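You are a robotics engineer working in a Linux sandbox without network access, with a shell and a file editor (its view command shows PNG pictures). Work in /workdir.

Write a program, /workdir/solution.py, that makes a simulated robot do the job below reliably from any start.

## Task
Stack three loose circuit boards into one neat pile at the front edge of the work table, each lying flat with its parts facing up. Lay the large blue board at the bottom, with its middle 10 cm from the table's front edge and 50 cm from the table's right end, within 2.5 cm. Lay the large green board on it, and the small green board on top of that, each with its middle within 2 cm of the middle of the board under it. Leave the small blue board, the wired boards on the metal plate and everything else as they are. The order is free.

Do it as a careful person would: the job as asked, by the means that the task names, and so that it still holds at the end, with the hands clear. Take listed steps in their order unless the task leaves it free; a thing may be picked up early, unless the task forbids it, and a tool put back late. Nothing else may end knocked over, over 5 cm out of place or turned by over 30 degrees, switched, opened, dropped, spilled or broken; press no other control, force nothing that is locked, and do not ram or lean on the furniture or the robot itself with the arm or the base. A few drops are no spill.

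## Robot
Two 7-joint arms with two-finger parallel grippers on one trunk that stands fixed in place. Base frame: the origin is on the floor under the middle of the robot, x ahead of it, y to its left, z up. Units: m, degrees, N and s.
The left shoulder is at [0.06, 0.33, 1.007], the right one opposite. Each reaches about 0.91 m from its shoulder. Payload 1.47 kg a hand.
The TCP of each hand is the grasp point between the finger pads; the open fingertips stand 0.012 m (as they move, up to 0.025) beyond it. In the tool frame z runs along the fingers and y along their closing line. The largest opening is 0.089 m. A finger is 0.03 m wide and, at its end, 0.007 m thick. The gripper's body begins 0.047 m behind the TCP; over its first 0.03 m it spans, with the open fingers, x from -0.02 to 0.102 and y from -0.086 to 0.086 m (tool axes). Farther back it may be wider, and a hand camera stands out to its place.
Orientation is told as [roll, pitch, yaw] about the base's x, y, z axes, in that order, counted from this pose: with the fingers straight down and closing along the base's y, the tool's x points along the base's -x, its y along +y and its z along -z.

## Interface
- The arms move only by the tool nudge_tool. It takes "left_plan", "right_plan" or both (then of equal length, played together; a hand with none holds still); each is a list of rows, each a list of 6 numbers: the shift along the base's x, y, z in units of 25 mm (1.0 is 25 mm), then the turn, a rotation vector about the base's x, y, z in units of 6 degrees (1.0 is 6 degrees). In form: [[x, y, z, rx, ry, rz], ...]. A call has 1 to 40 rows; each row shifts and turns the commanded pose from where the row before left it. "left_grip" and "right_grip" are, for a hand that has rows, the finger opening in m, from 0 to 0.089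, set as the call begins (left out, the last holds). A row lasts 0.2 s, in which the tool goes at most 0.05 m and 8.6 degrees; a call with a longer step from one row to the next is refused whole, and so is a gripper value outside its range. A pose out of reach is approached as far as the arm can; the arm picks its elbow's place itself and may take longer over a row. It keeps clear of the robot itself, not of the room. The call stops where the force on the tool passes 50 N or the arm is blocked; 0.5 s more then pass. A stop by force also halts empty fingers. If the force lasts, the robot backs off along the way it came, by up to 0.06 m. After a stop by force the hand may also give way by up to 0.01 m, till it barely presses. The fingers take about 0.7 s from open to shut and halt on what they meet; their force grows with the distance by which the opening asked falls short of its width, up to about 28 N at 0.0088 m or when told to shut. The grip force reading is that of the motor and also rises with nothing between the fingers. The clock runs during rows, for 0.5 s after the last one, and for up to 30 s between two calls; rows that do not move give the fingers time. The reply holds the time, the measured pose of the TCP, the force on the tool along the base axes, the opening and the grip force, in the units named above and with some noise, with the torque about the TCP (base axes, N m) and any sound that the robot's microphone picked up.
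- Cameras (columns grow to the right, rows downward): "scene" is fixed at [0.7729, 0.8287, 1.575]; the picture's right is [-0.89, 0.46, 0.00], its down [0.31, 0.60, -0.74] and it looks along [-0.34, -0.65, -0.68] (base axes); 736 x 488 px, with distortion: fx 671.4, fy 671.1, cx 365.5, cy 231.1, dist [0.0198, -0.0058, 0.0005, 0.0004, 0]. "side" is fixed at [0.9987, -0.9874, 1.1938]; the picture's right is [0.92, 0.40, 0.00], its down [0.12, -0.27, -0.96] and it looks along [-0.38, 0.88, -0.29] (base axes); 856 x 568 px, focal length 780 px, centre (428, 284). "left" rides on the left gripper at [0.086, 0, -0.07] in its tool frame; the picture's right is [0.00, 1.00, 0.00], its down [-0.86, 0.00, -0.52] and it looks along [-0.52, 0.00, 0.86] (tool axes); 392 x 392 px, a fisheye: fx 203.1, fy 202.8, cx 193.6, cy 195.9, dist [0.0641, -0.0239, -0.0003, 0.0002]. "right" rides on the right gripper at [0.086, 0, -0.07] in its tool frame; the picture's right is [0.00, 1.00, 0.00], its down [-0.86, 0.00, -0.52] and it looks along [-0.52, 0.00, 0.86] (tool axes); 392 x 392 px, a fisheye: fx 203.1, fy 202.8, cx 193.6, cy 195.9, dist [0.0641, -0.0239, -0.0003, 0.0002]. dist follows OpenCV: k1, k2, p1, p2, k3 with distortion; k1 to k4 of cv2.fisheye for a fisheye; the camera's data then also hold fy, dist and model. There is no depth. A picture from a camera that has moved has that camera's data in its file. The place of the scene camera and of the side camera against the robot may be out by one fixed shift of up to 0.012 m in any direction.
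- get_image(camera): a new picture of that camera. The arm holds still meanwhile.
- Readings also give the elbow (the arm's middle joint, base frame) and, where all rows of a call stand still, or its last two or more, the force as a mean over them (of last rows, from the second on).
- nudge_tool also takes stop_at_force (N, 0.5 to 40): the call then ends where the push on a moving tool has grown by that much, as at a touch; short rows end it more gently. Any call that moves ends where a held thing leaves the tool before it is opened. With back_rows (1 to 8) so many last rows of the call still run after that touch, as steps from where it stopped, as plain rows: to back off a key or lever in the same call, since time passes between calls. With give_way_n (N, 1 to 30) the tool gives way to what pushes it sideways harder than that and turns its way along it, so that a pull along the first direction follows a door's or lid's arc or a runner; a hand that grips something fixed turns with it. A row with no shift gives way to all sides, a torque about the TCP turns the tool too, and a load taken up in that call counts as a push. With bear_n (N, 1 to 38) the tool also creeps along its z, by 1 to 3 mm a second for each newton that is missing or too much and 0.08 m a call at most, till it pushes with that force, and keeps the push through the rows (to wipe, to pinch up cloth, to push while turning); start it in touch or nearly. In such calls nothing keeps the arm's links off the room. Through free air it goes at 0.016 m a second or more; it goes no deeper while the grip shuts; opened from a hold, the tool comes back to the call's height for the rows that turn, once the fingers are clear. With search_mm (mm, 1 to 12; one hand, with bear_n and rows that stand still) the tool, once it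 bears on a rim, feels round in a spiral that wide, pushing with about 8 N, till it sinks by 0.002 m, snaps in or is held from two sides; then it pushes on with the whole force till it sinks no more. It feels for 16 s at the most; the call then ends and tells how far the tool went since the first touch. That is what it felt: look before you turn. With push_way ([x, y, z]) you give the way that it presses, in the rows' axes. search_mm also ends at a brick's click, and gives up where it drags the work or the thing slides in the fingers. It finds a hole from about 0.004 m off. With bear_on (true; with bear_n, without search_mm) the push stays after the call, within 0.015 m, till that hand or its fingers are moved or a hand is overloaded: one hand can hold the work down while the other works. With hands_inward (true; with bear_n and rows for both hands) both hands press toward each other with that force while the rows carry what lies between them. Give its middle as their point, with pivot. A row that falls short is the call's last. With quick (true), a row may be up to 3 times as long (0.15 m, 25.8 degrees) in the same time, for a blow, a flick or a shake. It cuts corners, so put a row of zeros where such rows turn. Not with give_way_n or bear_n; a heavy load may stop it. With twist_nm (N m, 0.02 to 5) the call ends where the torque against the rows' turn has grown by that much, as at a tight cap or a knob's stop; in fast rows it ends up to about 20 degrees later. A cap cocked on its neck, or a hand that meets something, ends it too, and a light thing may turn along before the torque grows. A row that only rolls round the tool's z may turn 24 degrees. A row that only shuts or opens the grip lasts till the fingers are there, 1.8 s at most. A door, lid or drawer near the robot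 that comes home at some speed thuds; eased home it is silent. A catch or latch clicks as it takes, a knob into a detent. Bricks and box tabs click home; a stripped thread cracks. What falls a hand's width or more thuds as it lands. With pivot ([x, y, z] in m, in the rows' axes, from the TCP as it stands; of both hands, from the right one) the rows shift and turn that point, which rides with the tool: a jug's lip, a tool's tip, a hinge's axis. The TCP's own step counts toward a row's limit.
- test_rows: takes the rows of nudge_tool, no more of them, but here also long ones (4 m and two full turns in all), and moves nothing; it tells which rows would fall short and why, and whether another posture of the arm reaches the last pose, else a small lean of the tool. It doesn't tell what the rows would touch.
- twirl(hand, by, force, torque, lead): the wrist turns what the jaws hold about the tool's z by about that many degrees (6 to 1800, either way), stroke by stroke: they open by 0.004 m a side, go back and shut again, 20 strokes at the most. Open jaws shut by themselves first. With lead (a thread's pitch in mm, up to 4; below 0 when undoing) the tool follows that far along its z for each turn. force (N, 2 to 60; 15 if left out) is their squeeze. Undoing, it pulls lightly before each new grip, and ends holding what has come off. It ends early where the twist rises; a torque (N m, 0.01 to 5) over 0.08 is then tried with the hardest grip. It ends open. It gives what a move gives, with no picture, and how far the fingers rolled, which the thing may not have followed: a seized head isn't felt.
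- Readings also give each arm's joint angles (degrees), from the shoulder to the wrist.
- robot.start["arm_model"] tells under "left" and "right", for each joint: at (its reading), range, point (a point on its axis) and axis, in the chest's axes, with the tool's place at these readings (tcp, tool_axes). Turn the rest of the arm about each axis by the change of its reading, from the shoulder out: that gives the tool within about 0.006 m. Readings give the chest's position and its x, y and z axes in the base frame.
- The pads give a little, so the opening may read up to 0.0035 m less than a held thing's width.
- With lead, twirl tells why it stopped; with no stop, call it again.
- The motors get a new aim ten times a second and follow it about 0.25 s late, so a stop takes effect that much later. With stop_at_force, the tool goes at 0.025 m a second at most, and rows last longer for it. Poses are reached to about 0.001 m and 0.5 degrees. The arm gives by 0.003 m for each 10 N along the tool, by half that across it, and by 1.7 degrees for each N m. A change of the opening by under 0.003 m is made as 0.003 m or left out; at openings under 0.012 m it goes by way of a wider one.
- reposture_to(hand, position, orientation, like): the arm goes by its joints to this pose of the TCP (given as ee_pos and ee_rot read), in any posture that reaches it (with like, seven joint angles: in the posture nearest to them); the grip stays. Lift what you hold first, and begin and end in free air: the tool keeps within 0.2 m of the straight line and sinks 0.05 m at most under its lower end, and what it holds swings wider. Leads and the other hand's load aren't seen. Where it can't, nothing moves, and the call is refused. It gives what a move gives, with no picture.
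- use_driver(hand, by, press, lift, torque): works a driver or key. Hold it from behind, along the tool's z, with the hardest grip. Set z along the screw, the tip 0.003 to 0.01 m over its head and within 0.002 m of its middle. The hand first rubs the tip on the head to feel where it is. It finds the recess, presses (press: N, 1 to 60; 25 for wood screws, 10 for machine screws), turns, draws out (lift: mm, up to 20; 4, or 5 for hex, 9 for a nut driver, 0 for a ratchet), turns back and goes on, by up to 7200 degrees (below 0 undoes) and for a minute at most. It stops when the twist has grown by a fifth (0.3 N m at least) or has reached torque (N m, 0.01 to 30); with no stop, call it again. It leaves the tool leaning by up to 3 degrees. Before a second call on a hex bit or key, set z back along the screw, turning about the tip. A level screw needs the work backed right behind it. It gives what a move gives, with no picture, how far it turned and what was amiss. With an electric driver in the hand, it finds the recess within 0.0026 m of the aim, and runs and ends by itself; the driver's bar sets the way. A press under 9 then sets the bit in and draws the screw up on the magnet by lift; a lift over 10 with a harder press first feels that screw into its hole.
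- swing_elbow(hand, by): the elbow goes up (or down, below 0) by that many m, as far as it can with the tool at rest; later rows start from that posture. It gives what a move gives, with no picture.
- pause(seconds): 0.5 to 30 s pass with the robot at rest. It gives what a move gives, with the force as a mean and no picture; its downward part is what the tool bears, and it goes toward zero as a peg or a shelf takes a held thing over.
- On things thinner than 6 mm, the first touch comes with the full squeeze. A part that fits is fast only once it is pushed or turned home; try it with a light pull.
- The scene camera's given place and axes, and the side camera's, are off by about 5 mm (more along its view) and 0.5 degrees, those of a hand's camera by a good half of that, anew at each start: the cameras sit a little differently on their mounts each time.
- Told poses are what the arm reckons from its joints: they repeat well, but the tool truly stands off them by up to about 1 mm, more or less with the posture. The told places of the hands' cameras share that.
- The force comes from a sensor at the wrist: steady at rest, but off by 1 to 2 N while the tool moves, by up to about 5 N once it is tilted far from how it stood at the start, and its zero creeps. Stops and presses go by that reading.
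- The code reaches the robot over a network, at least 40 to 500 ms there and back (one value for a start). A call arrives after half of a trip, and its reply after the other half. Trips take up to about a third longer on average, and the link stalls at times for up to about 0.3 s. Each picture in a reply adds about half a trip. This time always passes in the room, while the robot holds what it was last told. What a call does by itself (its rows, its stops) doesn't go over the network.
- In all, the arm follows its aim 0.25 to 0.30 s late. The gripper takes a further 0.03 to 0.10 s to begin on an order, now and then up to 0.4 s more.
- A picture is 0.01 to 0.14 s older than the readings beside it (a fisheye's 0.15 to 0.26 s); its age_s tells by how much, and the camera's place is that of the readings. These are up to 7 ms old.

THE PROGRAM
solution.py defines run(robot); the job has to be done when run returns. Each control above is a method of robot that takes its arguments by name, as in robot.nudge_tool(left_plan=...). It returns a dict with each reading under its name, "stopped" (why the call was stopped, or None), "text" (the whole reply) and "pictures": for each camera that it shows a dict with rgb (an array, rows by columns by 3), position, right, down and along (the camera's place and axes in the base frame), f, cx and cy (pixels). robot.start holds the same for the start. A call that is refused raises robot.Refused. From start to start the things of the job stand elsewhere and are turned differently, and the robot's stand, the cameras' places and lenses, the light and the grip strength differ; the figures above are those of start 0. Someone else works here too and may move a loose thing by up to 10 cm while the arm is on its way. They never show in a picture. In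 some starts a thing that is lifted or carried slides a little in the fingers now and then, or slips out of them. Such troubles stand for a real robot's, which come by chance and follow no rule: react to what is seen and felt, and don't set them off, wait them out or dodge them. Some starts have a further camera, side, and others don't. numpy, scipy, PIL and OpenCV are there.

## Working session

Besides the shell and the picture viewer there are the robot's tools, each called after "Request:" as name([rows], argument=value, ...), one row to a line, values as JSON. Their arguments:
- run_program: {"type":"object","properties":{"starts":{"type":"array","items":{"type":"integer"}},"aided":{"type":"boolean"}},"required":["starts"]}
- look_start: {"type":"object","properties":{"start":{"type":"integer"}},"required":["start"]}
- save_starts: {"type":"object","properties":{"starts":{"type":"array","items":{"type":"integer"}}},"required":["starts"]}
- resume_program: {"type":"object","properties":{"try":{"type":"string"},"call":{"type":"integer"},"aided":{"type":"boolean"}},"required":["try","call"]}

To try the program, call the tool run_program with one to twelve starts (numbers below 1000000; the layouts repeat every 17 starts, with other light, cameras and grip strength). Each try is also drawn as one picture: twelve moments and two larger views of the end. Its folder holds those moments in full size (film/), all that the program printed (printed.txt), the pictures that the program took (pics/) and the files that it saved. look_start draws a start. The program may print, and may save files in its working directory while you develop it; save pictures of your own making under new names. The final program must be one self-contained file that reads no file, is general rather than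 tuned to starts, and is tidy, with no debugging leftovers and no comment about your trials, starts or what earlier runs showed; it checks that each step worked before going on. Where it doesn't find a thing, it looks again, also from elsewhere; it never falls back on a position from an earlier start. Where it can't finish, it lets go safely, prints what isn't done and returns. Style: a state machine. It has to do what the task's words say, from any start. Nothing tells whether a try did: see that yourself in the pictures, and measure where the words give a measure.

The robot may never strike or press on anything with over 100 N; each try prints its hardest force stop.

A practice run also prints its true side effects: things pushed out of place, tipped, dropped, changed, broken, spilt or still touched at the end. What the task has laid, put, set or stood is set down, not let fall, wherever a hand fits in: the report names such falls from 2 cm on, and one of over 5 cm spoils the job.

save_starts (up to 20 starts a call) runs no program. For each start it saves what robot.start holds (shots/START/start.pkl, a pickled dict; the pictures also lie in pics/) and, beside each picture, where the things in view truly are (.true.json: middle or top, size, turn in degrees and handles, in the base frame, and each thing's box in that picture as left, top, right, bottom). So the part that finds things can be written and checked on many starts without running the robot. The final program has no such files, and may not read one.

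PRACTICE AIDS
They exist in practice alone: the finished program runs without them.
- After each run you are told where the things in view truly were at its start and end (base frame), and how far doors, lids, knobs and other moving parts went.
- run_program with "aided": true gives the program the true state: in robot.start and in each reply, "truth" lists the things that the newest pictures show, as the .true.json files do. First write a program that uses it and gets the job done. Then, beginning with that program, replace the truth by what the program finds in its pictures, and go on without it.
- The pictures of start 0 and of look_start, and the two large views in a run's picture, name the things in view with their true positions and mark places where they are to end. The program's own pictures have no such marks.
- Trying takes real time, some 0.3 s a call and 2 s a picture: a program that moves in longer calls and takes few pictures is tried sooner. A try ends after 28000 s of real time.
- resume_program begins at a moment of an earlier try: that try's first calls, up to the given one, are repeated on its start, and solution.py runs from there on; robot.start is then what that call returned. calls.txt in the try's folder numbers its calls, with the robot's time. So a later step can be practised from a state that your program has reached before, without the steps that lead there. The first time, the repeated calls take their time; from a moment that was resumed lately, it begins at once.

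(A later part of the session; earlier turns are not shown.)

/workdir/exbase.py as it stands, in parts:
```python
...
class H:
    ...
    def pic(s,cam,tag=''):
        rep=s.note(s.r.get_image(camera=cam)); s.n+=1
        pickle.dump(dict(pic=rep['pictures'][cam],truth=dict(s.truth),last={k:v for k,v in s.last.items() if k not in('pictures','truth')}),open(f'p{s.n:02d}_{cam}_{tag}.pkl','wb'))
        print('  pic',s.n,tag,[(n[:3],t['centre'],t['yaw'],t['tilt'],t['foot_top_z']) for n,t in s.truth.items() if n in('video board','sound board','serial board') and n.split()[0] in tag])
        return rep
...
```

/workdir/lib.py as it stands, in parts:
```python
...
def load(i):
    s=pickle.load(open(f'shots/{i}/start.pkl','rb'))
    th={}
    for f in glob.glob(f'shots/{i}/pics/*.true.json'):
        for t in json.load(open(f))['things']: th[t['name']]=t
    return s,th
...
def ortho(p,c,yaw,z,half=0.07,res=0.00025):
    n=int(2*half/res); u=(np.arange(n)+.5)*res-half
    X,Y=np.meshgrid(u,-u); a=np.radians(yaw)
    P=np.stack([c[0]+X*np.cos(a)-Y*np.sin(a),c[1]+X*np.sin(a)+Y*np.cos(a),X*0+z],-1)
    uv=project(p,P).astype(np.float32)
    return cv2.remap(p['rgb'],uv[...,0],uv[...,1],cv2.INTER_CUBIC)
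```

```bash
cd /workdir; cut -c1-230 runs/003_start14/printed.txt | head -88
```

```text
5.3 l [0.5  0.33 0.98] 0.425 -> [0.5003, 0.3307, 0.9806] [-0.4, 0.1, 179.8] F [0.0, 0.4, 0.0] w 0.089 0.0 q [-12, -6, 12, 121, 1, 65, -1] 
  pic 1 home []
11.0 r [ 0.5  -0.33  0.98] 0.425 -> [0.4996, -0.3306, 0.9792] [0.1, -0.3, -179.8] F [0.0, 0.2, 0.0] w 0.089 0.0 q [45, -8, -43, 121, -6, 65, 5] 
  pic 2 home []
video board (np.float64(80.22030280280832), 0.045, 0.002, 0.008, np.float64(177.0), array([0.76235786, 0.266043  , 0.7925    ]))
14.4 l [0.7624 0.266  0.8525] 0.636 -> [0.7637, 0.2663, 0.8537] [0.4, 0.2, 177.3] F [-0.3, -0.1, -0.2] w 0.0195 0.1 q [0, 60, 12, 45, -11, 76, 6] 
  pic 3 video_hover [('vid', [0.762, 0.221, 0.767], 87.0, 0, [0.76, 0.773])]
15.9 l [0.7624 0.266  0.8075] 0.631 -> [0.7621, 0.2665, 0.8082] [0.0, -0.2, 176.8] F [-0.2, 0.0, 0.1] w 0.0195 0.0 q [0, 62, 12, 49, -11, 70, 6] 
18.7 l [0.7624 0.266  0.7925] 0.63 -> [0.7618, 0.2653, 0.7917] [0.0, -0.1, 176.8] F [0.6, 0.5, 0.8] w 0.0195 0.0 q [0, 62, 12, 50, -11, 68, 6] 
  pic 4 video_down [('vid', [0.762, 0.22, 0.767], 87.0, 0, [0.76, 0.773])]
20.1 l None  -> [0.7607, 0.2633, 0.7916] [-0.3, 0.1, 176.8] F [0.2, -0.7, 2.8] w 0.0051 19.2 q [0, 62, 12, 52, -11, 67, 7] 
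  pic 5 video_closed [('vid', [0.761, 0.219, 0.767], 87.0, 0, [0.76, 0.774])]
21.8 l [0.7624 0.266  0.8075] 0.631 -> [0.7634, 0.2672, 0.8061] [0.0, -0.1, 177.3] F [0.1, 0.1, -0.9] w 0.0051 19.5 q [0, 62, 12, 49, -11, 70, 6] 
  pic 6 video_lifted [('vid', [0.764, 0.223, 0.782], 87.0, 1, [0.775, 0.79])]
25.3 l [ 0.655  -0.002   0.8075] 0.607 -> [0.6551, -0.0014, 0.8081] [0.1, 0.3, -90.3] F [0.5, 0.2, -0.5] w 0.0051 19.7 q [31, 53, -4, 64, 3, 63, 118] 
  pic 7 video_over [('vid', [0.7, 0.001, 0.783], 180.0, 1, [0.776, 0.79])]
29.9 l [ 0.655  -0.002   0.7875] 0.606 -> [0.6548, -0.0017, 0.7916] [0.1, 0.2, -90.0] F [0.4, -0.1, 0.6] w 0.0051 19.4 q [31, 54, -4, 65, 3, 61, 118] stopped in row 18 (left hand): the force on the tool changed by as much as 
  pic 8 video_set [('vid', [0.7, 0.001, 0.767], -180.0, 0, [0.76, 0.774])]
31.3 l None  -> [0.6547, -0.0018, 0.7917] [0.1, 0.2, -90.0] F [0.1, -0.2, 0.7] w 0.0198 0.1 q [31, 54, -4, 65, 3, 61, 118] 
  pic 9 video_free [('vid', [0.701, 0.001, 0.767], -180.0, 0, [0.76, 0.773])]
33.7 l [ 0.655  -0.002   0.8575] 0.613 -> [0.6558, -0.0017, 0.8562] [0.0, -0.3, -90.0] F [-0.2, 0.2, 0.2] w 0.0198 0.0 q [31, 50, -4, 62, 3, 68, 118] 
  pic 10 video_after [('vid', [0.701, 0.001, 0.767], -180.0, 0, [0.76, 0.773])]
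37.9 l [0.5  0.33 0.95] 0.411 -> [0.4998, 0.3295, 0.951] [0.2, -0.2, 179.8] F [-0.7, -0.3, 0.1] w 0.0883 0.1 q [5, -4, -5, 125, 0, 60, 0] 
sound board (np.float64(40.43726974756659), 0.045, 0.002, 0.004, np.float64(177.0), array([ 0.76764214, -0.313043  ,  0.7885    ]))
40.3 r [ 0.7676 -0.313   0.8485] 0.638 -> [0.7682, -0.313, 0.8495] [-0.2, 0.0, 177.1] F [0.7, 0.5, 0.6] w 0.0157 0.0 q [12, 64, -30, 42, 27, 78, -4] 
  pic 11 sound_hover [('sou', [0.768, -0.268, 0.767], -93.0, 0, [0.76, 0.773])]
41.8 r [ 0.7676 -0.313   0.8035] 0.633 -> [0.766, -0.3136, 0.8029] [0.3, -0.1, 177.0] F [0.2, 0.1, 0.1] w 0.0157 0.2 q [14, 65, -29, 48, 27, 72, -5] 
43.5 r [ 0.7676 -0.313   0.7885] 0.632 -> [0.768, -0.3129, 0.7885] [-0.1, 0.3, 177.0] F [0.1, -0.2, 0.0] w 0.0157 0.2 q [14, 66, -28, 48, 28, 70, -5] 
  pic 12 sound_down [('sou', [0.739, -0.18, 0.767], -103.0, 0, [0.76, 0.773])]
45.0 r None  -> [0.7679, -0.3131, 0.7886] [-0.1, 0.3, 177.0] F [0.0, 0.0, -0.1] w 0.0 17.4 q [14, 66, -28, 48, 28, 70, -5] 
  pic 13 sound_closed [('sou', [0.739, -0.18, 0.767], -103.0, 0, [0.76, 0.773])]
46.9 r [ 0.7676 -0.313   0.8165] 0.634 -> [0.7681, -0.3128, 0.8161] [0.0, -0.4, 177.0] F [0.1, 0.1, -0.4] w 0.0 17.5 q [13, 66, -28, 44, 26, 75, -4] 
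  pic 14 sound_lifted [('sou', [0.739, -0.18, 0.767], -103.0, 0, [0.76, 0.773])]
50.9 r [ 0.655  -0.002   0.8165] 0.606 -> [0.6545, -0.002, 0.8161] [0.2, 0.2, 99.9] F [-0.2, 0.2, -0.1] w 0.0 17.0 q [52, 60, -42, 63, 38, 70, 93] 
  pic 15 sound_over [('sou', [0.739, -0.18, 0.767], -103.0, 0, [0.76, 0.773])]
56.0 r [ 0.655  -0.002   0.7965] 0.605 -> [0.6548, -0.002, 0.7993] [-0.2, -0.1, 100.0] F [0.0, 0.1, 0.5] w 0.0 16.8 q [52, 60, -41, 64, 38, 68, 92] stopped in row 20 (right hand): the force on the tool changed by as much as
  pic 16 sound_set [('sou', [0.739, -0.18, 0.767], -103.0, 0, [0.76, 0.773])]
57.5 r None  -> [0.6546, -0.0017, 0.7997] [-0.2, -0.2, 100.0] F [-0.2, 0.2, 1.3] w 0.016 0.1 q [52, 60, -41, 64, 38, 68, 92] 
  pic 17 sound_free [('sou', [0.739, -0.18, 0.767], -103.0, 0, [0.76, 0.773])]
59.1 r [ 0.655  -0.002   0.8665] 0.613 -> [0.6551, -0.0022, 0.8661] [-0.3, 0.3, 99.9] F [0.3, 0.4, -0.1] w 0.016 0.0 q [51, 56, -43, 60, 35, 75, 94] 
  pic 18 sound_after [('sou', [0.739, -0.18, 0.767], -103.0, 0, [0.76, 0.773])]
63.2 r [ 0.5  -0.33  0.95] 0.411 -> [0.5002, -0.3292, 0.9503] [0.3, -0.1, 180.0] F [-0.2, 0.1, -0.2] w 0.089 0.0 q [56, -8, -54, 125, -7, 60, 6] 
66.3 r [ 0.8029 -0.0113  0.8695] 0.58 -> [0.8029, -0.0119, 0.8706] [-0.1, 45.0, -157.7] F [0.6, -0.5, 0.1] w 0.089 0.0 q [38, 55, -18, 73, 41, 11, -27] 
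  pic 19 serial_look [('ser', [0.853, -0.003, 0.764], 89.0, 0, [0.76, 0.767])]
67.9 r [ 0.8329 -0.0113  0.8045] 0.613 -> [0.8327, -0.0103, 0.8047] [-0.3, 44.9, -157.9] F [0.2, 0.4, 0.1] w 0.0 17.4 q [33, 69, -16, 58, 40, 11, -25] 
  pic 20 serial_hover [('ser', [0.853, -0.003, 0.764], 89.0, 0, [0.76, 0.767])]
72.1 r [ 0.8329 -0.0113  0.7835] 0.616 -> [0.8329, -0.0103, 0.7922] [0.4, 45.1, -157.4] F [0.1, 0.1, 0.6] w 0.0 15.2 q [33, 71, -16, 57, 40, 10, -25] stopped in row 16 (right hand): the force on the tool changed by as much as
  pic 21 serial_touch [('ser', [0.853, -0.003, 0.764], 89.0, 0, [0.76, 0.767])]
  pic 22 serial [('ser', [0.853, -0.003, 0.764], 89.0, 0, [0.76, 0.767])]
75.3 r [ 0.7886 -0.0593  0.7912] 0.557 -> [0.7883, -0.0586, 0.792] [-0.2, 45.1, -157.4] F [0.6, 0.6, 1.9] w 0.0 15.1 q [24, 56, 2, 81, 43, -3, -43] 
  pic 23 serial_drag [('ser', [0.814, -0.044, 0.764], 89.0, 0, [0.76, 0.767])]
78.2 r [ 0.7442 -0.1083  0.7912] 0.5 -> [0.7445, -0.1082, 0.7918] [0.3, 45.0, -157.5] F [1.3, 0.7, 3.5] w 0.0 14.9 q [8, 49, 20, 98, 40, -14, -51] 
  pic 24 serial_drag [('ser', [0.77, -0.094, 0.764], 88.0, 0, [0.76, 0.767])]
81.1 r [ 0.6999 -0.1573  0.7912] 0.446 -> [0.6997, -0.1569, 0.7917] [-0.3, 45.0, -157.9] F [1.4, 0.7, 3.9] w 0.0 14.8 q [-10, 45, 34, 114, 31, -22, -51] 
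  pic 25 serial_drag [('ser', [0.725, -0.141, 0.764], 89.0, 0, [0.76, 0.767])]
83.9 r [ 0.6999 -0.1573  0.8712] 0.436 -> [0.6994, -0.1586, 0.8687] [-0.1, 44.8, -157.8] F [0.0, 0.1, -0.4] w 0.089 0.0 q [-5, 31, 27, 116, 38, -12, -49] 
  pic 26 serial_look [('ser', [0.725, -0.142, 0.764], 89.0, 0, [0.76, 0.767])]
serial board (np.float64(21.86988991920852), 0.023, 0.004, 0.002, np.float64(179.0), array([ 0.72140201, -0.11893369,  0.7865    ]))
86.6 r [ 0.7214 -0.1189  0.8465] 0.624 -> [0.7213, -0.1194, 0.8463] [0.1, 0.2, 179.0] F [-0.1, -0.1, -0.3] w 0.0243 0.0 q [31, 57, -28, 54, 24, 73, 9] 
  pic 27 serial_hover [('ser', [0.725, -0.142, 0.764], 89.0, 0, [0.76, 0.767])]
88.0 r [ 0.7214 -0.1189  0.8015] 0.62 -> [0.7212, -0.1187, 0.8017] [0.0, 0.2, 179.1] F [0.1, 0.2, -0.2] w 0.0243 0.1 q [31, 60, -26, 57, 25, 68, 8] 
90.2 r [ 0.7214 -0.1189  0.7865] 0.619 -> [0.7218, -0.1185, 0.7893] [-0.3, 0.0, 179.1] F [0.0, 0.0, 0.5] w 0.025 0.4 q [31, 61, -26, 57, 25, 66, 8] stopped in row 6 (right hand): the force on the tool changed by as much as 
  pic 28 serial_down [('ser', [0.726, -0.141, 0.764], 89.0, 0, [0.76, 0.767])]
91.9 r None  -> [0.7212, -0.1192, 0.7894] [0.0, -0.3, 179.1] F [-0.3, 0.1, 0.2] w 0.0064 20.3 q [31, 61, -26, 56, 25, 67, 8] 
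  pic 29 serial_closed [('ser', [0.726, -0.144, 0.764], 89.0, 0, [0.76, 0.767])]
93.9 r [ 0.7214 -0.1189  0.8245] 0.622 -> [0.7213, -0.1188, 0.8245] [0.0, -0.3, 179.0] F [-0.1, 0.1, -0.4] w 0.0064 20.5 q [31, 59, -26, 55, 24, 71, 9] 
  pic 30 serial_lifted [('ser', [0.726, -0.144, 0.799], 89.0, 0, [0.795, 0.802])]
98.2 r [ 0.677  -0.004   0.8245] 0.625 -> [0.6767, -0.0033, 0.8253] [-0.1, 0.0, -90.1] F [0.0, 0.1, -0.4] w 0.0064 20.8 q [32, 57, -9, 54, 8, 69, -65] 
  pic 31 serial_over [('ser', [0.701, 0.001, 0.799], 180.0, 0, [0.795, 0.803])]
103.5 r [ 0.677  -0.004   0.8045] 0.623 -> [0.6762, -0.0035, 0.8042] [-0.1, 0.0, -90.1] F [-0.2, 0.2, -0.4] w 0.0064 20.4 q [34, 59, -11, 55, 10, 67, -66] 
  pic 32 serial_set [('ser', [0.7, 0.001, 0.778], 180.0, 0, [0.774, 0.782])]
105.0 r None  -> [0.6763, -0.0035, 0.8045] [-0.1, 0.0, -90.1] F [0.0, 0.3, -0.2] w 0.025 0.1 q [34, 59, -11, 55, 10, 67, -66] 
  pic 33 serial_free [('ser', [0.699, 0.001, 0.771], -180.0, 1, [0.767, 0.775])]
106.5 r [ 0.677  -0.004   0.8745] 0.632 -> [0.6772, -0.0044, 0.8737] [0.2, 0.3, -90.1] F [-0.3, -0.5, -0.4] w 0.025 0.0 q [33, 55, -11, 50, 9, 75, -66] 
  pic 34 serial_after [('ser', [0.699, 0.001, 0.771], -180.0, 1, [0.767, 0.775])]
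109.9 r [ 0.5  -0.33  0.95] 0.411 -> [0.4996, -0.3293, 0.9509] [0.0, 0.0, -179.9] F [-0.2, -0.1, -0.2] w 0.089 0.0 q [35, -6, -34, 125, -4, 60, 3] 
  pic 35 video sound serial [('vid', [0.701, 0.001, 0.767], 176.0, 0, [0.76, 0.773]), ('sou', [0.728, -0.23, 0.767], -91.0, 0, [0.76, 0.773]), ('ser', [0.699, 0.001, 0.771], -180.0, 1, [0.767, 0.775])]
  pic 36 video sound serial [('vid', [0.701, 0.001, 0.767], 176.0, 0, [0.76, 0.773]), ('sou', [0.728, -0.23, 0.767], -91.0, 0, [0.76, 0.773]), ('ser', [0.699, 0.001, 0.771], -180.0, 1, [0.767, 0.775])]
```

View /workdir/runs/003_start14/film.png

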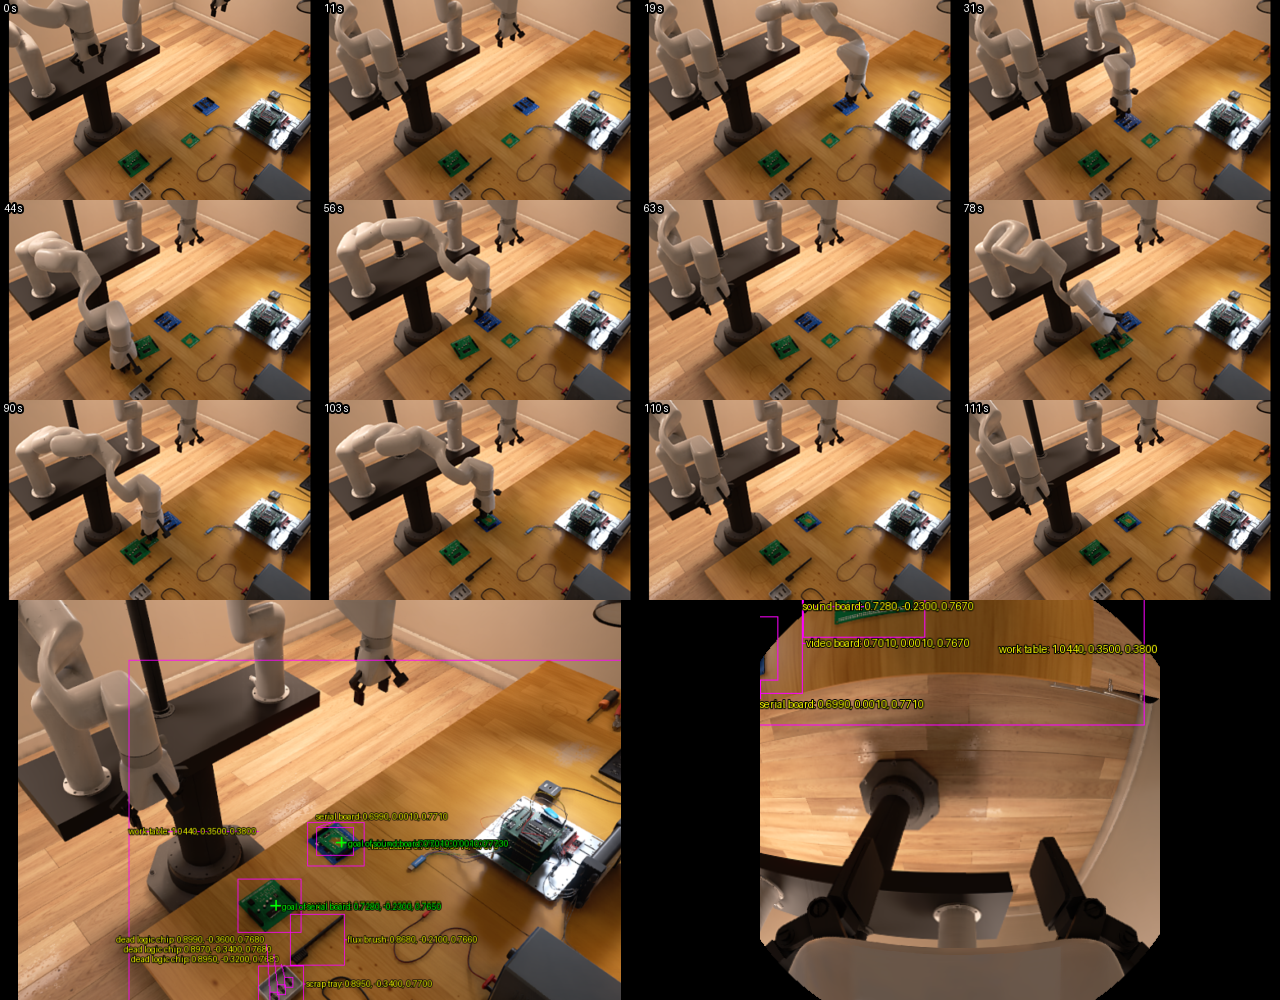

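```bash
cd /workdir; cat > mont.py <<'E'
from lib import *
import sys
d=sys.argv[1]; ids=[int(a) for a in sys.argv[2:]]
ims=[]
for i in ids:
    f=glob.glob(f'{d}/p{i:02d}_*.pkl')[0]
    im=pickle.load(open(f,'rb'))['pic']['rgb']
    im=cv2.resize(im,(392,392)) if im.shape[0]!=392 else im.copy()
    cv2.putText(im,f.split('/')[-1][:-4],(4,385),0,0.5,(255,255,0),1); ims.append(im)
while len(ims)%5: ims.append(ims[0]*0)
Image.fromarray(np.vstack([np.hstack(ims[i:i+5]) for i in range(0,len(ims),5)])).save('pics/o.png')
E
python3 mont.py runs/003_start14 1 2 3 4 6 7 8 10 11 12 19 20 21 24 26 27 29 30 31 34
```

```text
(no output)
```

View /workdir/pics/o.png

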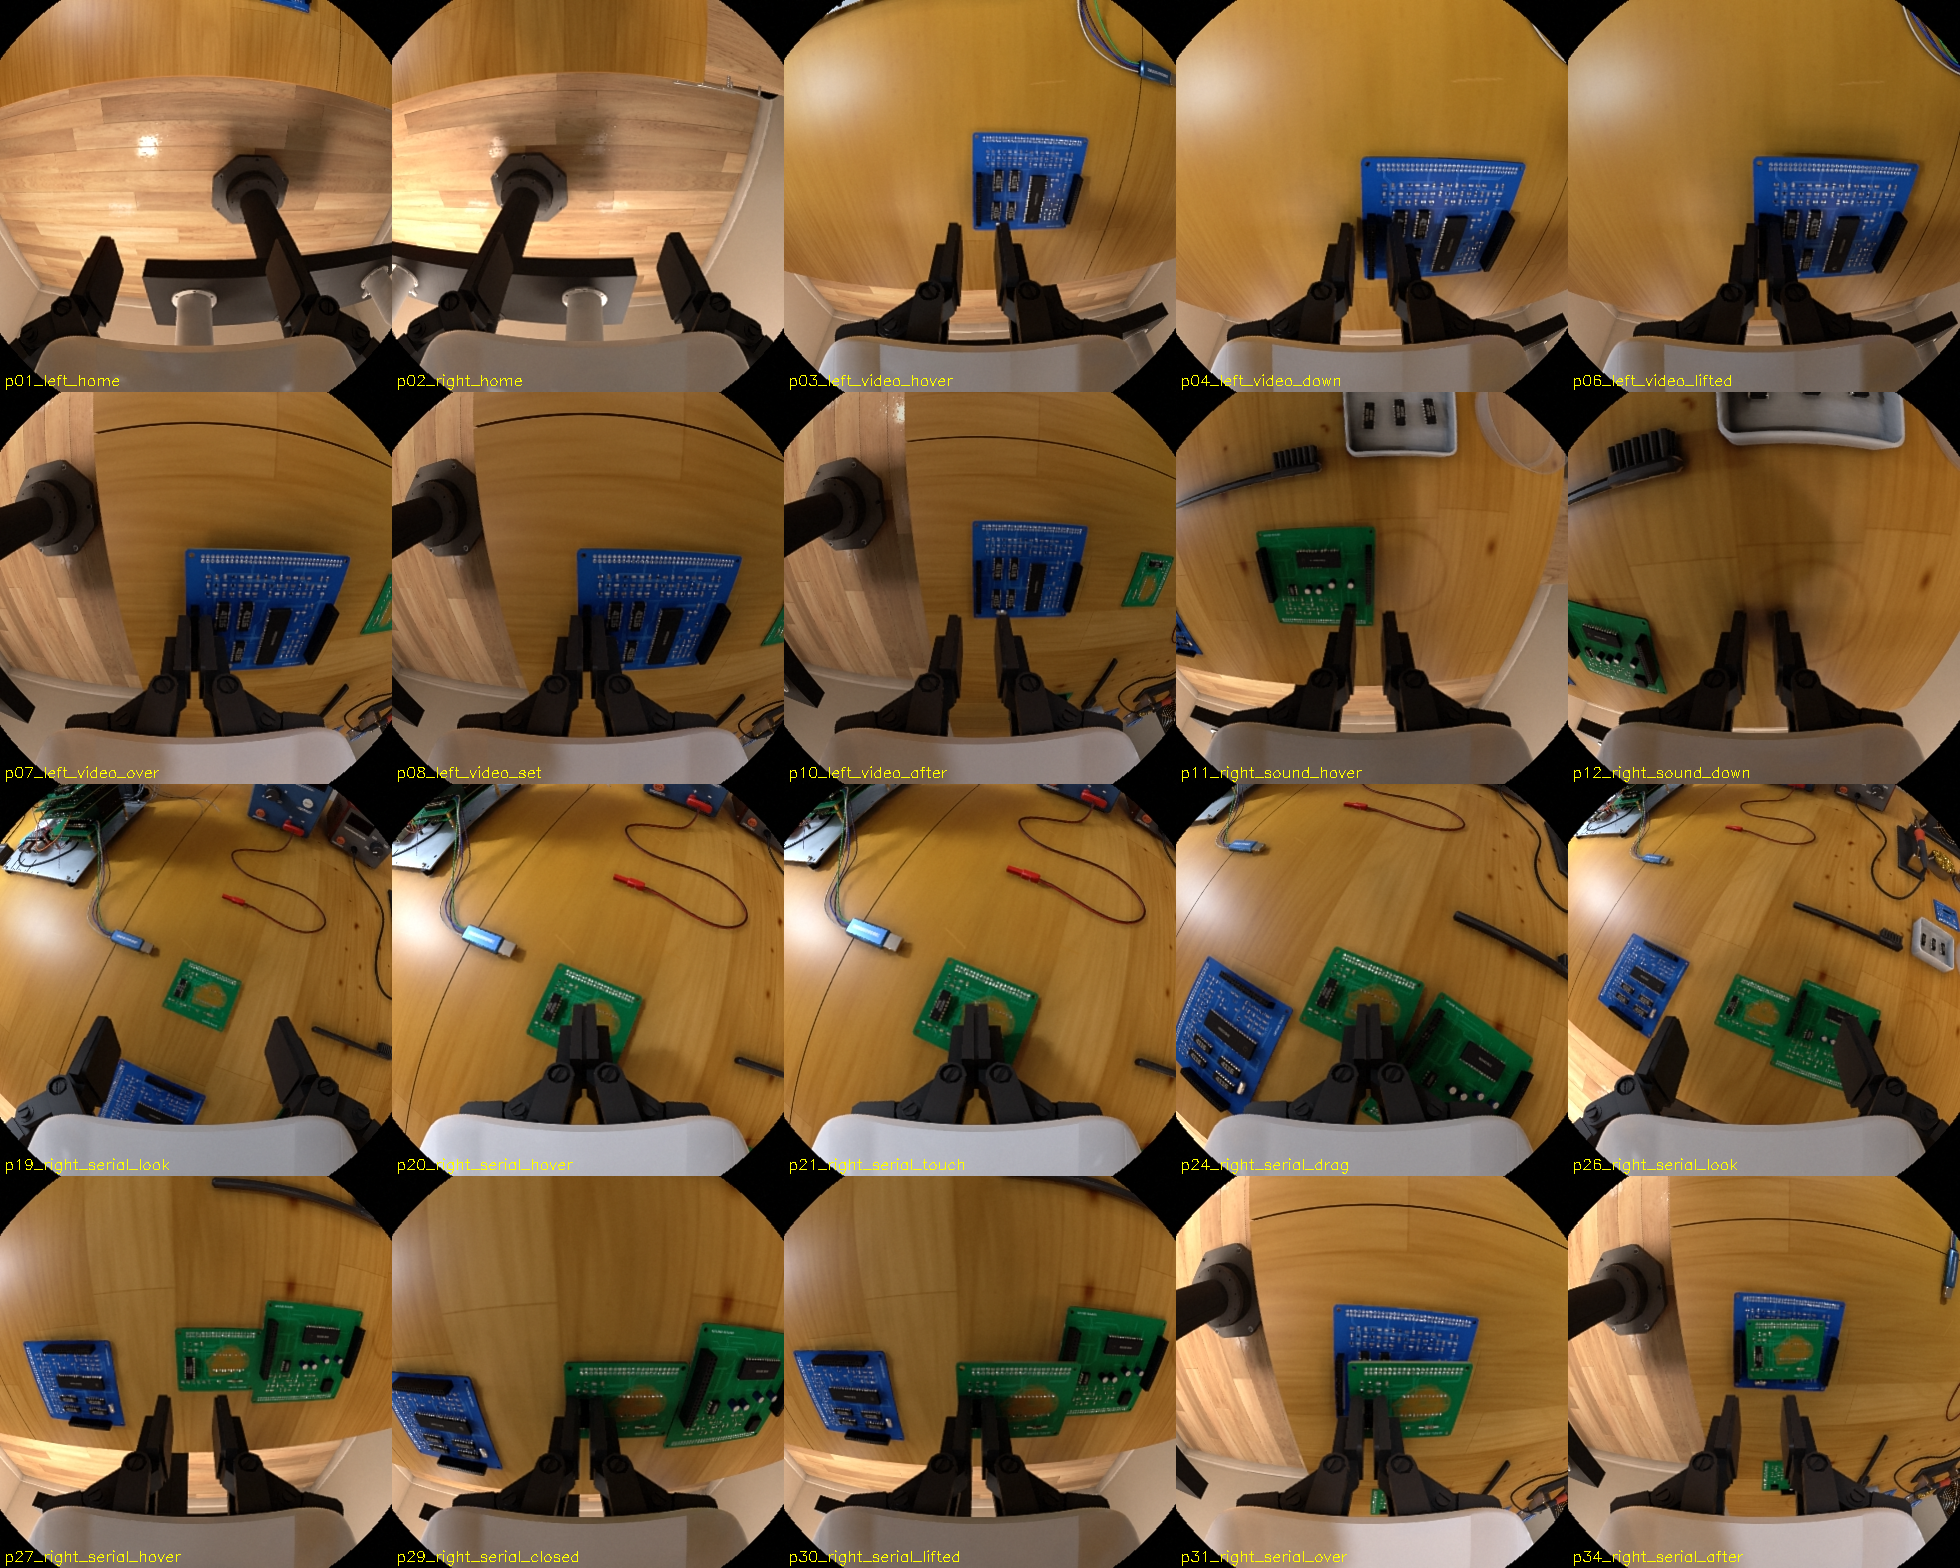

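```bash
cd /workdir; cat > grid.py <<'E'
from lib import *
def g(f,n,z,half=0.055,res=0.00017,dz=0):
    d=pickle.load(open(glob.glob(f)[0],'rb')); t=d['truth'][n]
    im=ortho(d['pic'],t['centre'],t['yaw'],t['foot_top_z'][0]+z,half=half,res=res)
    im=(255*(im/255.)**0.7).astype(np.uint8); N=im.shape[0]
    ov=im.copy()
    for v in range(-50,51,10):
        k=int(round((v/1000+half)/res-.5))
        cv2.line(ov,(k,0),(k,N),(255,255,255),1); cv2.line(ov,(0,N-1-k),(N,N-1-k),(255,255,255),1)
    im=cv2.addWeighted(im,.75,ov,.25,0)
    for v in range(-50,51,10):
        k=int(round((v/1000+half)/res-.5))
        cv2.putText(im,str(v),(k-8,12),0,.4,(255,255,255)); cv2.putText(im,str(v),(0,N-k+3),0,.4,(255,255,255))
    return im
a=[g('runs/003_start14/p03*','video board',.0046),g('runs/003_start14/p11*','sound board',.0046),g('runs/003_start14/p27*','serial board',.0046)]
b=[g('runs/003_start14/p04*','video board',.0046),g('runs/002_start0/p03*','sound board',.0046),g('runs/003_start14/p19*','serial board',.0046)]
Image.fromarray(np.vstack([np.hstack(a),np.hstack(b)])).save('pics/o.png')
d=pickle.load(open(glob.glob('runs/003_start14/p22*')[0],'rb')); Image.fromarray(d['pic']['rgb']).save('pics/o2.png')
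E
python3 grid.py
```

```text
(no output)
```

View /workdir/pics/o.png

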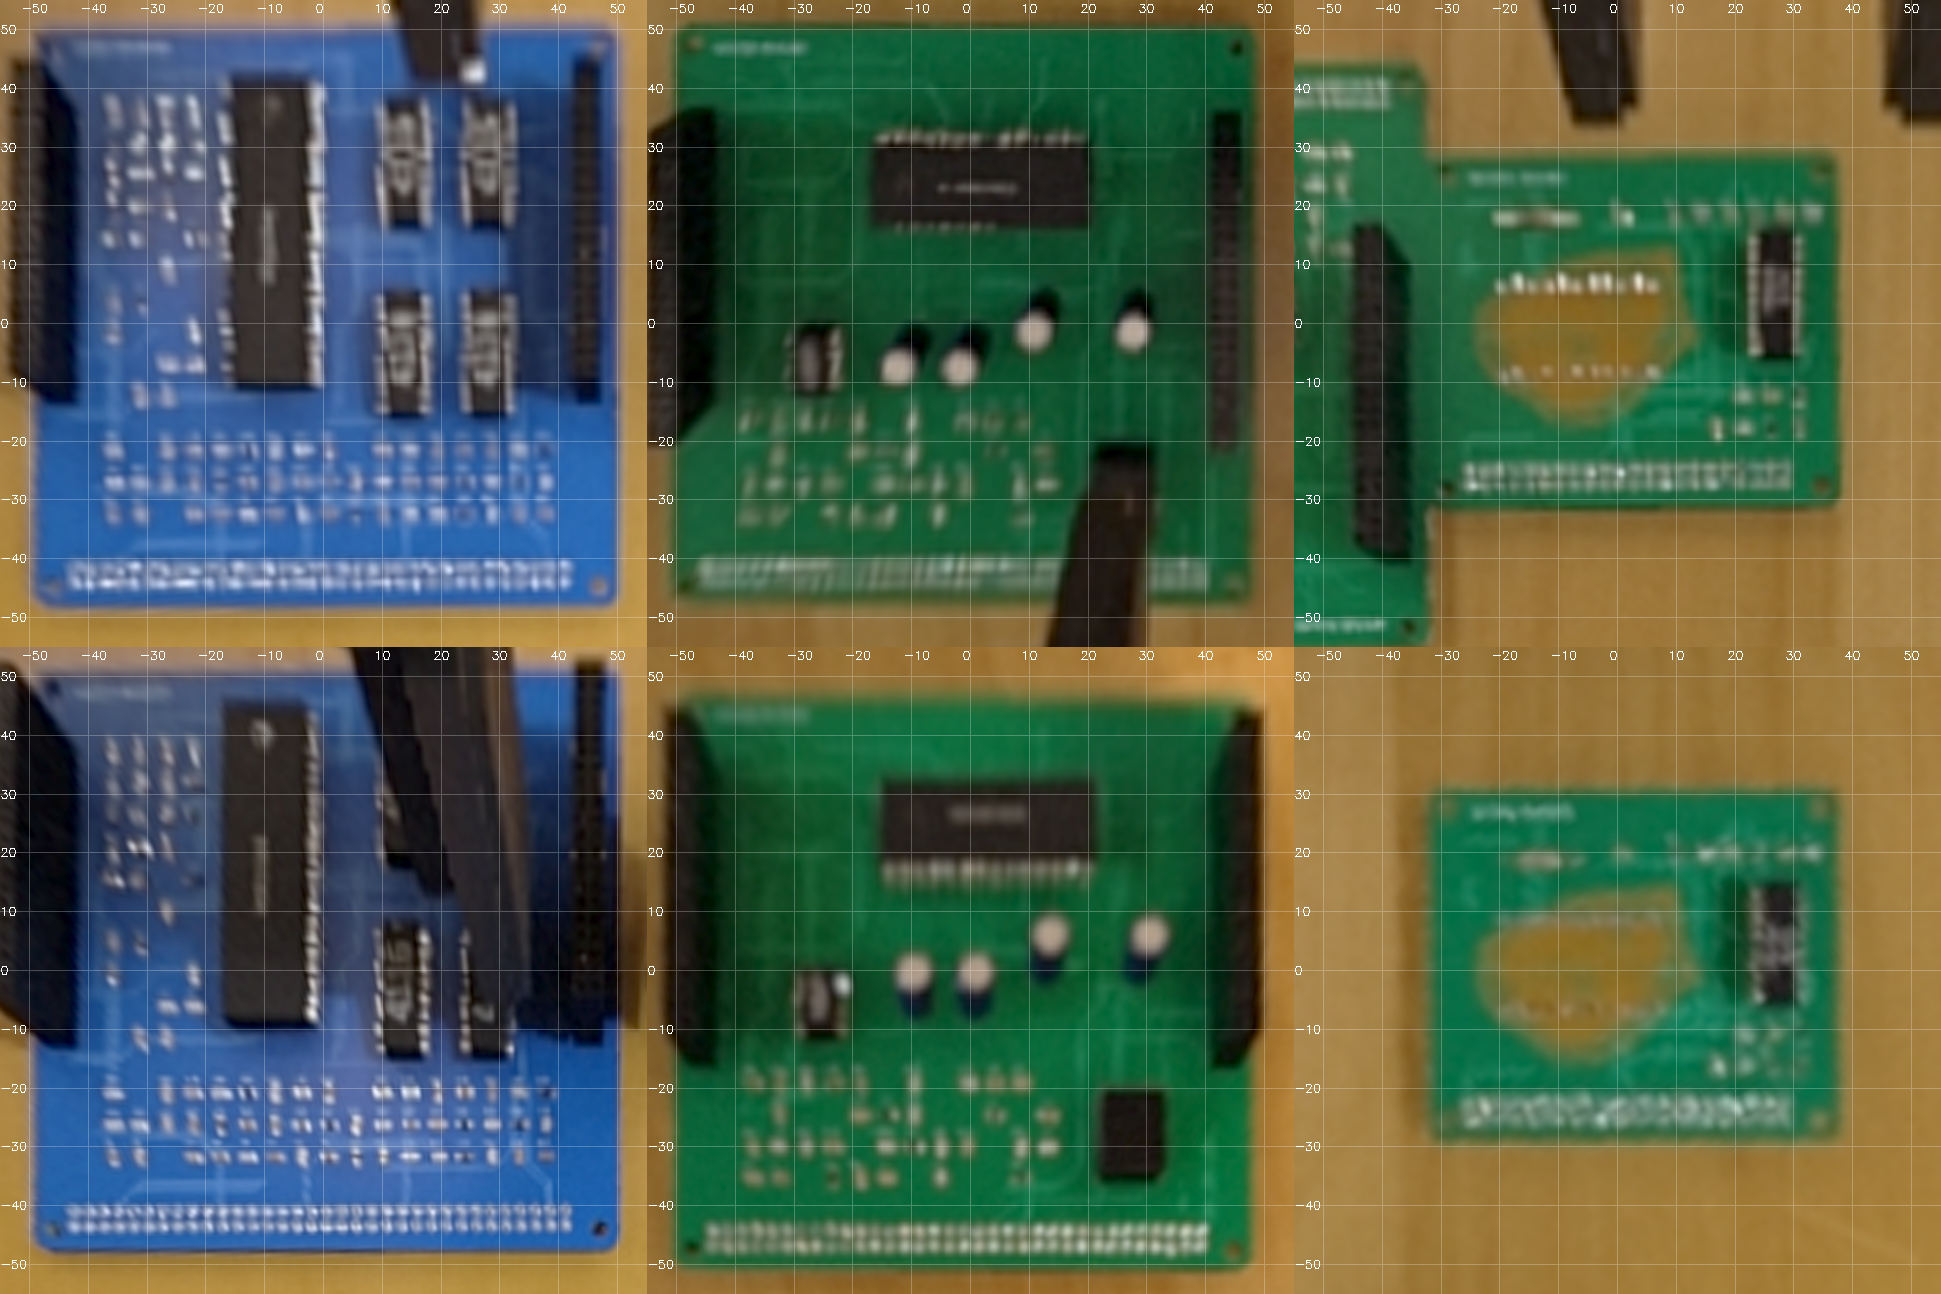

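View /workdir/pics/o2.png

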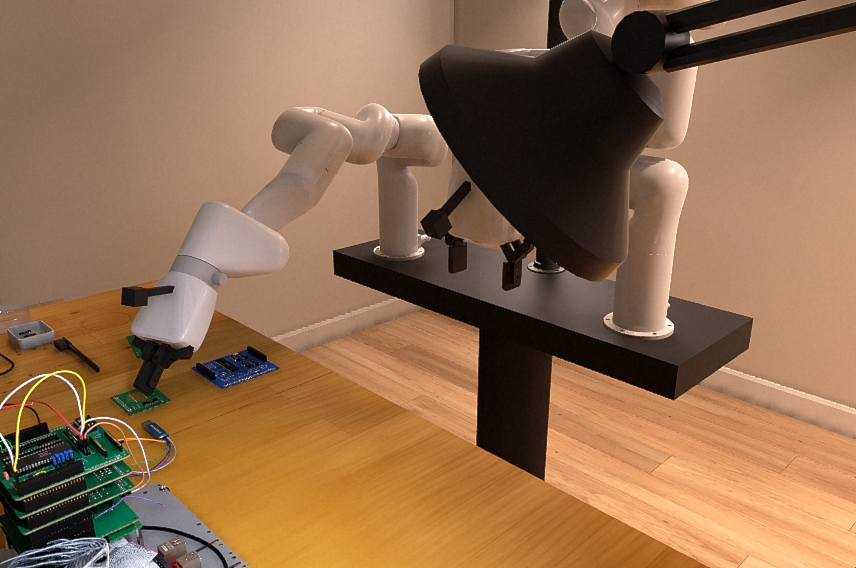

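Request:
save_starts(starts=[17,18,19,20,21,22,23,24,25,26,27,28,29,30,31,32,33,34,35,36])

```text
shots/17: start.pkl, pics/000_scene.true.json, pics/000_right.true.json, pics/000_left.true.json, pics/000_side.true.json
shots/18: start.pkl, pics/000_scene.true.json, pics/000_right.true.json, pics/000_left.true.json, pics/000_side.true.json
shots/19: start.pkl, pics/000_scene.true.json, pics/000_right.true.json, pics/000_left.true.json, pics/000_side.true.json
shots/20: start.pkl, pics/000_scene.true.json, pics/000_right.true.json, pics/000_left.true.json, pics/000_side.true.json
shots/21: start.pkl, pics/000_scene.true.json, pics/000_right.true.json, pics/000_left.true.json, pics/000_side.true.json
shots/22: start.pkl, pics/000_scene.true.json, pics/000_right.true.json, pics/000_left.true.json, pics/000_side.true.json
shots/23: start.pkl, pics/000_scene.true.json, pics/000_right.true.json, pics/000_left.true.json, pics/000_side.true.json
shots/24: start.pkl, pics/000_scene.true.json, pics/000_right.true.json, pics/000_left.true.json, pics/000_side.true.json
shots/25: start.pkl, pics/000_scene.true.json, pics/000_right.true.json, pics/000_left.true.json, pics/000_side.true.json
shots/26: start.pkl, pics/000_scene.true.json, pics/000_right.true.json, pics/000_left.true.json, pics/000_side.true.json
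shots/27: start.pkl, pics/000_scene.true.json, pics/000_right.true.json, pics/000_left.true.json, pics/000_side.true.json
shots/28: start.pkl, pics/000_scene.true.json, pics/000_right.true.json, pics/000_left.true.json, pics/000_side.true.json
shots/29: start.pkl, pics/000_scene.true.json, pics/000_right.true.json, pics/000_left.true.json, pics/000_side.true.json
shots/30: start.pkl, pics/000_scene.true.json, pics/000_right.true.json, pics/000_left.true.json, pics/000_side.true.json
shots/31: start.pkl, pics/000_scene.true.json, pics/000_right.true.json, pics/000_left.true.json, pics/000_side.true.json
shots/32: start.pkl, pics/000_scene.true.json, pics/000_right.true.json, pics/000_left.true.json, pics/000_side.true.json
shots/33: start.pkl, pics/000_scene.true.json, pics/000_right.true.json, pics/000_left.true.json, pics/000_side.true.json
shots/34: start.pkl, pics/000_scene.true.json, pics/000_right.true.json, pics/000_left.true.json, pics/000_side.true.json
shots/35: start.pkl, pics/000_scene.true.json, pics/000_right.true.json, pics/000_left.true.json, pics/000_side.true.json
shots/36: start.pkl, pics/000_scene.true.json, pics/000_right.true.json, pics/000_left.true.json, pics/000_side.true.json
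```

Request:
save_starts(starts=[37,38,39,40,41,42,43,44,45,46,47,48,49,50,51,52,53,54,55,56])

```text
shots/37: start.pkl, pics/000_scene.true.json, pics/000_right.true.json, pics/000_left.true.json, pics/000_side.true.json
shots/38: start.pkl, pics/000_scene.true.json, pics/000_right.true.json, pics/000_left.true.json, pics/000_side.true.json
shots/39: start.pkl, pics/000_scene.true.json, pics/000_right.true.json, pics/000_left.true.json, pics/000_side.true.json
shots/40: start.pkl, pics/000_scene.true.json, pics/000_right.true.json, pics/000_left.true.json, pics/000_side.true.json
shots/41: start.pkl, pics/000_scene.true.json, pics/000_right.true.json, pics/000_left.true.json, pics/000_side.true.json
shots/42: start.pkl, pics/000_scene.true.json, pics/000_right.true.json, pics/000_left.true.json, pics/000_side.true.json
shots/43: start.pkl, pics/000_scene.true.json, pics/000_right.true.json, pics/000_left.true.json, pics/000_side.true.json
shots/44: start.pkl, pics/000_scene.true.json, pics/000_right.true.json, pics/000_left.true.json, pics/000_side.true.json
shots/45: start.pkl, pics/000_scene.true.json, pics/000_right.true.json, pics/000_left.true.json, pics/000_side.true.json
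shots/46: start.pkl, pics/000_scene.true.json, pics/000_right.true.json, pics/000_left.true.json, pics/000_side.true.json
shots/47: start.pkl, pics/000_scene.true.json, pics/000_right.true.json, pics/000_left.true.json, pics/000_side.true.json
shots/48: start.pkl, pics/000_scene.true.json, pics/000_right.true.json, pics/000_left.true.json, pics/000_side.true.json
shots/49: start.pkl, pics/000_scene.true.json, pics/000_right.true.json, pics/000_left.true.json, pics/000_side.true.json
shots/50: start.pkl, pics/000_scene.true.json, pics/000_right.true.json, pics/000_left.true.json, pics/000_side.true.json
shots/51: start.pkl, pics/000_scene.true.json, pics/000_right.true.json, pics/000_left.true.json, pics/000_side.true.json
shots/52: start.pkl, pics/000_scene.true.json, pics/000_right.true.json, pics/000_left.true.json, pics/000_side.true.json
shots/53: start.pkl, pics/000_scene.true.json, pics/000_right.true.json, pics/000_left.true.json, pics/000_side.true.json
shots/54: start.pkl, pics/000_scene.true.json, pics/000_right.true.json, pics/000_left.true.json, pics/000_side.true.json
shots/55: start.pkl, pics/000_scene.true.json, pics/000_right.true.json, pics/000_left.true.json, pics/000_side.true.json
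shots/56: start.pkl, pics/000_scene.true.json, pics/000_right.true.json, pics/000_left.true.json, pics/000_side.true.json
```

```bash
cd /workdir; python3 -c "
from lib import *
ims=[];cs=[]
for i in range(57):
    s,th=load(i)
    p=s['pictures']['scene']
    print(i,[c[:2] for c in s['pictures']],p['rgb'].shape[:2],round(p['f']),s['pictures']['right']['rgb'].shape[:2],s['pictures']['right']['f'],s['pictures']['right'].get('model'),th['sound board']['centre'],th['sound board']['yaw'],p['position'])
    if i>=17: ims.append(cv2.resize(p['rgb'],(384,255),interpolation=cv2.INTER_AREA))
Image.fromarray(np.vstack([np.hstack(ims[i:i+5]) for i in range(0,40,5)])).save('pics/o.png')
" | sed -n '1,3p;18,57p'
```

```text
0 ['sc', 'ri', 'le', 'si'] (488, 736) 671 (392, 392) 203.1 fisheye [0.722, -0.168, 0.767] -107.0 [0.7729 0.8287 1.575 ]
1 ['sc', 'ri', 'le', 'si'] (488, 736) 436 (392, 392) 203.1 fisheye [0.718, -0.24, 0.767] 96.0 [ 0.8663 -0.5305  1.543 ]
2 ['sc', 'ri', 'le', 'si'] (488, 736) 574 (392, 392) 203.1 fisheye [0.78, -0.267, 0.767] -17.0 [ 1.225  -0.1093  1.6718]
17 ['sc', 'ri', 'le', 'si'] (488, 736) 624 (392, 392) 203.1 fisheye [0.722, -0.168, 0.767] -107.0 [ 1.0739 -0.0926  1.5569]
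18 ['sc', 'ri', 'le', 'si'] (488, 736) 632 (392, 392) 203.1 fisheye [0.718, -0.24, 0.767] 96.0 [ 1.0968 -0.6994  1.7797]
19 ['sc', 'ri', 'le', 'si'] (488, 736) 644 (392, 392) 203.1 fisheye [0.78, -0.267, 0.767] -17.0 [1.2534 0.1852 1.4281]
20 ['sc', 'ri', 'le', 'si'] (488, 736) 682 (392, 392) 203.1 fisheye [0.688, -0.308, 0.767] 93.0 [1.1606 0.0533 1.4472]
21 ['sc', 'ri', 'le', 'si'] (488, 736) 517 (392, 392) 203.1 fisheye [0.659, -0.303, 0.767] 7.0 [0.6253 0.4667 1.522 ]
22 ['sc', 'ri', 'le', 'si'] (488, 736) 683 (392, 392) 203.1 fisheye [0.673, -0.326, 0.767] -58.0 [0.9627 0.7597 1.5786]
23 ['sc', 'ri', 'le', 'si'] (488, 736) 516 (392, 392) 203.1 fisheye [0.726, -0.301, 0.767] 51.0 [ 0.7419 -0.5387  1.6322]
24 ['sc', 'ri', 'le', 'si'] (488, 736) 594 (392, 392) 203.1 fisheye [0.649, -0.293, 0.767] -48.0 [1.1976 0.5669 1.5449]
25 ['sc', 'ri', 'le', 'si'] (488, 736) 683 (392, 392) 203.1 fisheye [0.684, -0.215, 0.767] 125.0 [1.1647 0.3674 1.344 ]
26 ['sc', 'ri', 'le', 'si'] (488, 736) 471 (392, 392) 203.1 fisheye [0.669, -0.264, 0.767] 99.0 [ 0.9374 -0.4695  1.5695]
27 ['sc', 'ri', 'le', 'si'] (488, 736) 670 (392, 392) 203.1 fisheye [0.666, -0.173, 0.767] 167.0 [0.9275 0.7617 1.5773]
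28 ['sc', 'ri', 'le', 'si'] (488, 736) 595 (392, 392) 203.1 fisheye [0.715, -0.24, 0.767] 26.0 [1.2384 0.5692 1.5078]
29 ['sc', 'ri', 'le', 'si'] (488, 736) 683 (392, 392) 203.1 fisheye [0.739, -0.212, 0.767] 151.0 [0.684  1.032  1.4235]
30 ['sc', 'ri', 'le', 'si'] (488, 736) 572 (392, 392) 203.1 fisheye [0.623, -0.258, 0.767] -102.0 [1.2089 0.2983 1.6232]
31 ['sc', 'ri', 'le', 'si'] (488, 736) 478 (392, 392) 203.1 fisheye [0.768, -0.268, 0.767] -93.0 [ 1.0947 -0.3812  1.6044]
32 ['sc', 'ri', 'le', 'si'] (488, 736) 603 (392, 392) 203.1 fisheye [0.643, -0.2, 0.767] 36.0 [0.9385 0.3315 1.5571]
33 ['sc', 'ri', 'le', 'si'] (488, 736) 582 (392, 392) 203.1 fisheye [0.633, -0.258, 0.767] -172.0 [0.7811 0.6091 1.3635]
34 ['sc', 'ri', 'le', 'si'] (488, 736) 539 (392, 392) 203.1 fisheye [0.722, -0.168, 0.767] -107.0 [ 1.0907 -0.0459  1.6821]
35 ['sc', 'ri', 'le', 'si'] (488, 736) 513 (392, 392) 203.1 fisheye [0.718, -0.24, 0.767] 96.0 [ 1.0982 -0.4044  1.5387]
36 ['sc', 'ri', 'le', 'si'] (488, 736) 600 (392, 392) 203.1 fisheye [0.78, -0.267, 0.767] -17.0 [1.135  0.0703 1.5637]
37 ['sc', 'ri', 'le', 'si'] (488, 736) 503 (392, 392) 203.1 fisheye [0.688, -0.308, 0.767] 93.0 [ 0.9036 -0.4354  1.5399]
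38 ['sc', 'ri', 'le', 'si'] (488, 736) 683 (392, 392) 203.1 fisheye [0.659, -0.303, 0.767] 7.0 [1.2449 0.0827 1.325 ]
39 ['sc', 'ri', 'le', 'si'] (488, 736) 568 (392, 392) 203.1 fisheye [0.673, -0.326, 0.767] -58.0 [ 1.0156 -0.6412  1.3285]
40 ['sc', 'ri', 'le', 'si'] (488, 736) 464 (392, 392) 203.1 fisheye [0.726, -0.301, 0.767] 51.0 [ 0.9785 -0.6271  1.4387]
41 ['sc', 'ri', 'le', 'si'] (488, 736) 652 (392, 392) 203.1 fisheye [0.649, -0.293, 0.767] -48.0 [0.652  0.9801 1.4242]
42 ['sc', 'ri', 'le', 'si'] (488, 736) 683 (392, 392) 203.1 fisheye [0.684, -0.215, 0.767] 125.0 [ 1.0035 -0.883   1.5517]
43 ['sc', 'ri', 'le', 'si'] (488, 736) 524 (392, 392) 203.1 fisheye [0.669, -0.264, 0.767] 99.0 [ 1.0407 -0.2337  1.6896]
44 ['sc', 'ri', 'le', 'si'] (488, 736) 573 (392, 392) 203.1 fisheye [0.666, -0.173, 0.767] 167.0 [ 1.1853 -0.17    1.5381]
45 ['sc', 'ri', 'le', 'si'] (488, 736) 560 (392, 392) 203.1 fisheye [0.715, -0.24, 0.767] 26.0 [1.2496 0.3433 1.6983]
46 ['sc', 'ri', 'le', 'si'] (488, 736) 683 (392, 392) 203.1 fisheye [0.739, -0.212, 0.767] 151.0 [1.315  0.7257 1.4049]
47 ['sc', 'ri', 'le', 'si'] (488, 736) 583 (392, 392) 203.1 fisheye [0.623, -0.258, 0.767] -102.0 [1.1625 0.4455 1.6224]
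48 ['sc', 'ri', 'le', 'si'] (488, 736) 404 (392, 392) 203.1 fisheye [0.768, -0.268, 0.767] -93.0 [ 0.8747 -0.4981  1.6057]
49 ['sc', 'ri', 'le', 'si'] (488, 736) 624 (392, 392) 203.1 fisheye [0.643, -0.2, 0.767] 36.0 [1.2359 0.6466 1.3865]
50 ['sc', 'ri', 'le', 'si'] (488, 736) 632 (392, 392) 203.1 fisheye [0.633, -0.258, 0.767] -172.0 [ 1.0665 -0.1972  1.503 ]
51 ['sc', 'ri', 'le', 'si'] (488, 736) 683 (392, 392) 203.1 fisheye [0.722, -0.168, 0.767] -107.0 [0.4311 0.9395 1.4677]
52 ['sc', 'ri', 'le', 'si'] (488, 736) 608 (392, 392) 203.1 fisheye [0.718, -0.24, 0.767] 96.0 [1.0729 0.6328 1.7147]
53 ['sc', 'ri', 'le', 'si'] (488, 736) 683 (392, 392) 203.1 fisheye [0.78, -0.267, 0.767] -17.0 [0.1868 0.7032 1.5822]
54 ['sc', 'ri', 'le', 'si'] (488, 736) 585 (392, 392) 203.1 fisheye [0.688, -0.308, 0.767] 93.0 [1.2441 0.0863 1.6352]
55 ['sc', 'ri', 'le', 'si'] (488, 736) 683 (392, 392) 203.1 fisheye [0.659, -0.303, 0.767] 7.0 [1.0509 0.0487 1.5482]
56 ['sc', 'ri', 'le', 'si'] (488, 736) 580 (392, 392) 203.1 fisheye [0.673, -0.326, 0.767] -58.0 [1.3097 0.4536 1.5353]
```

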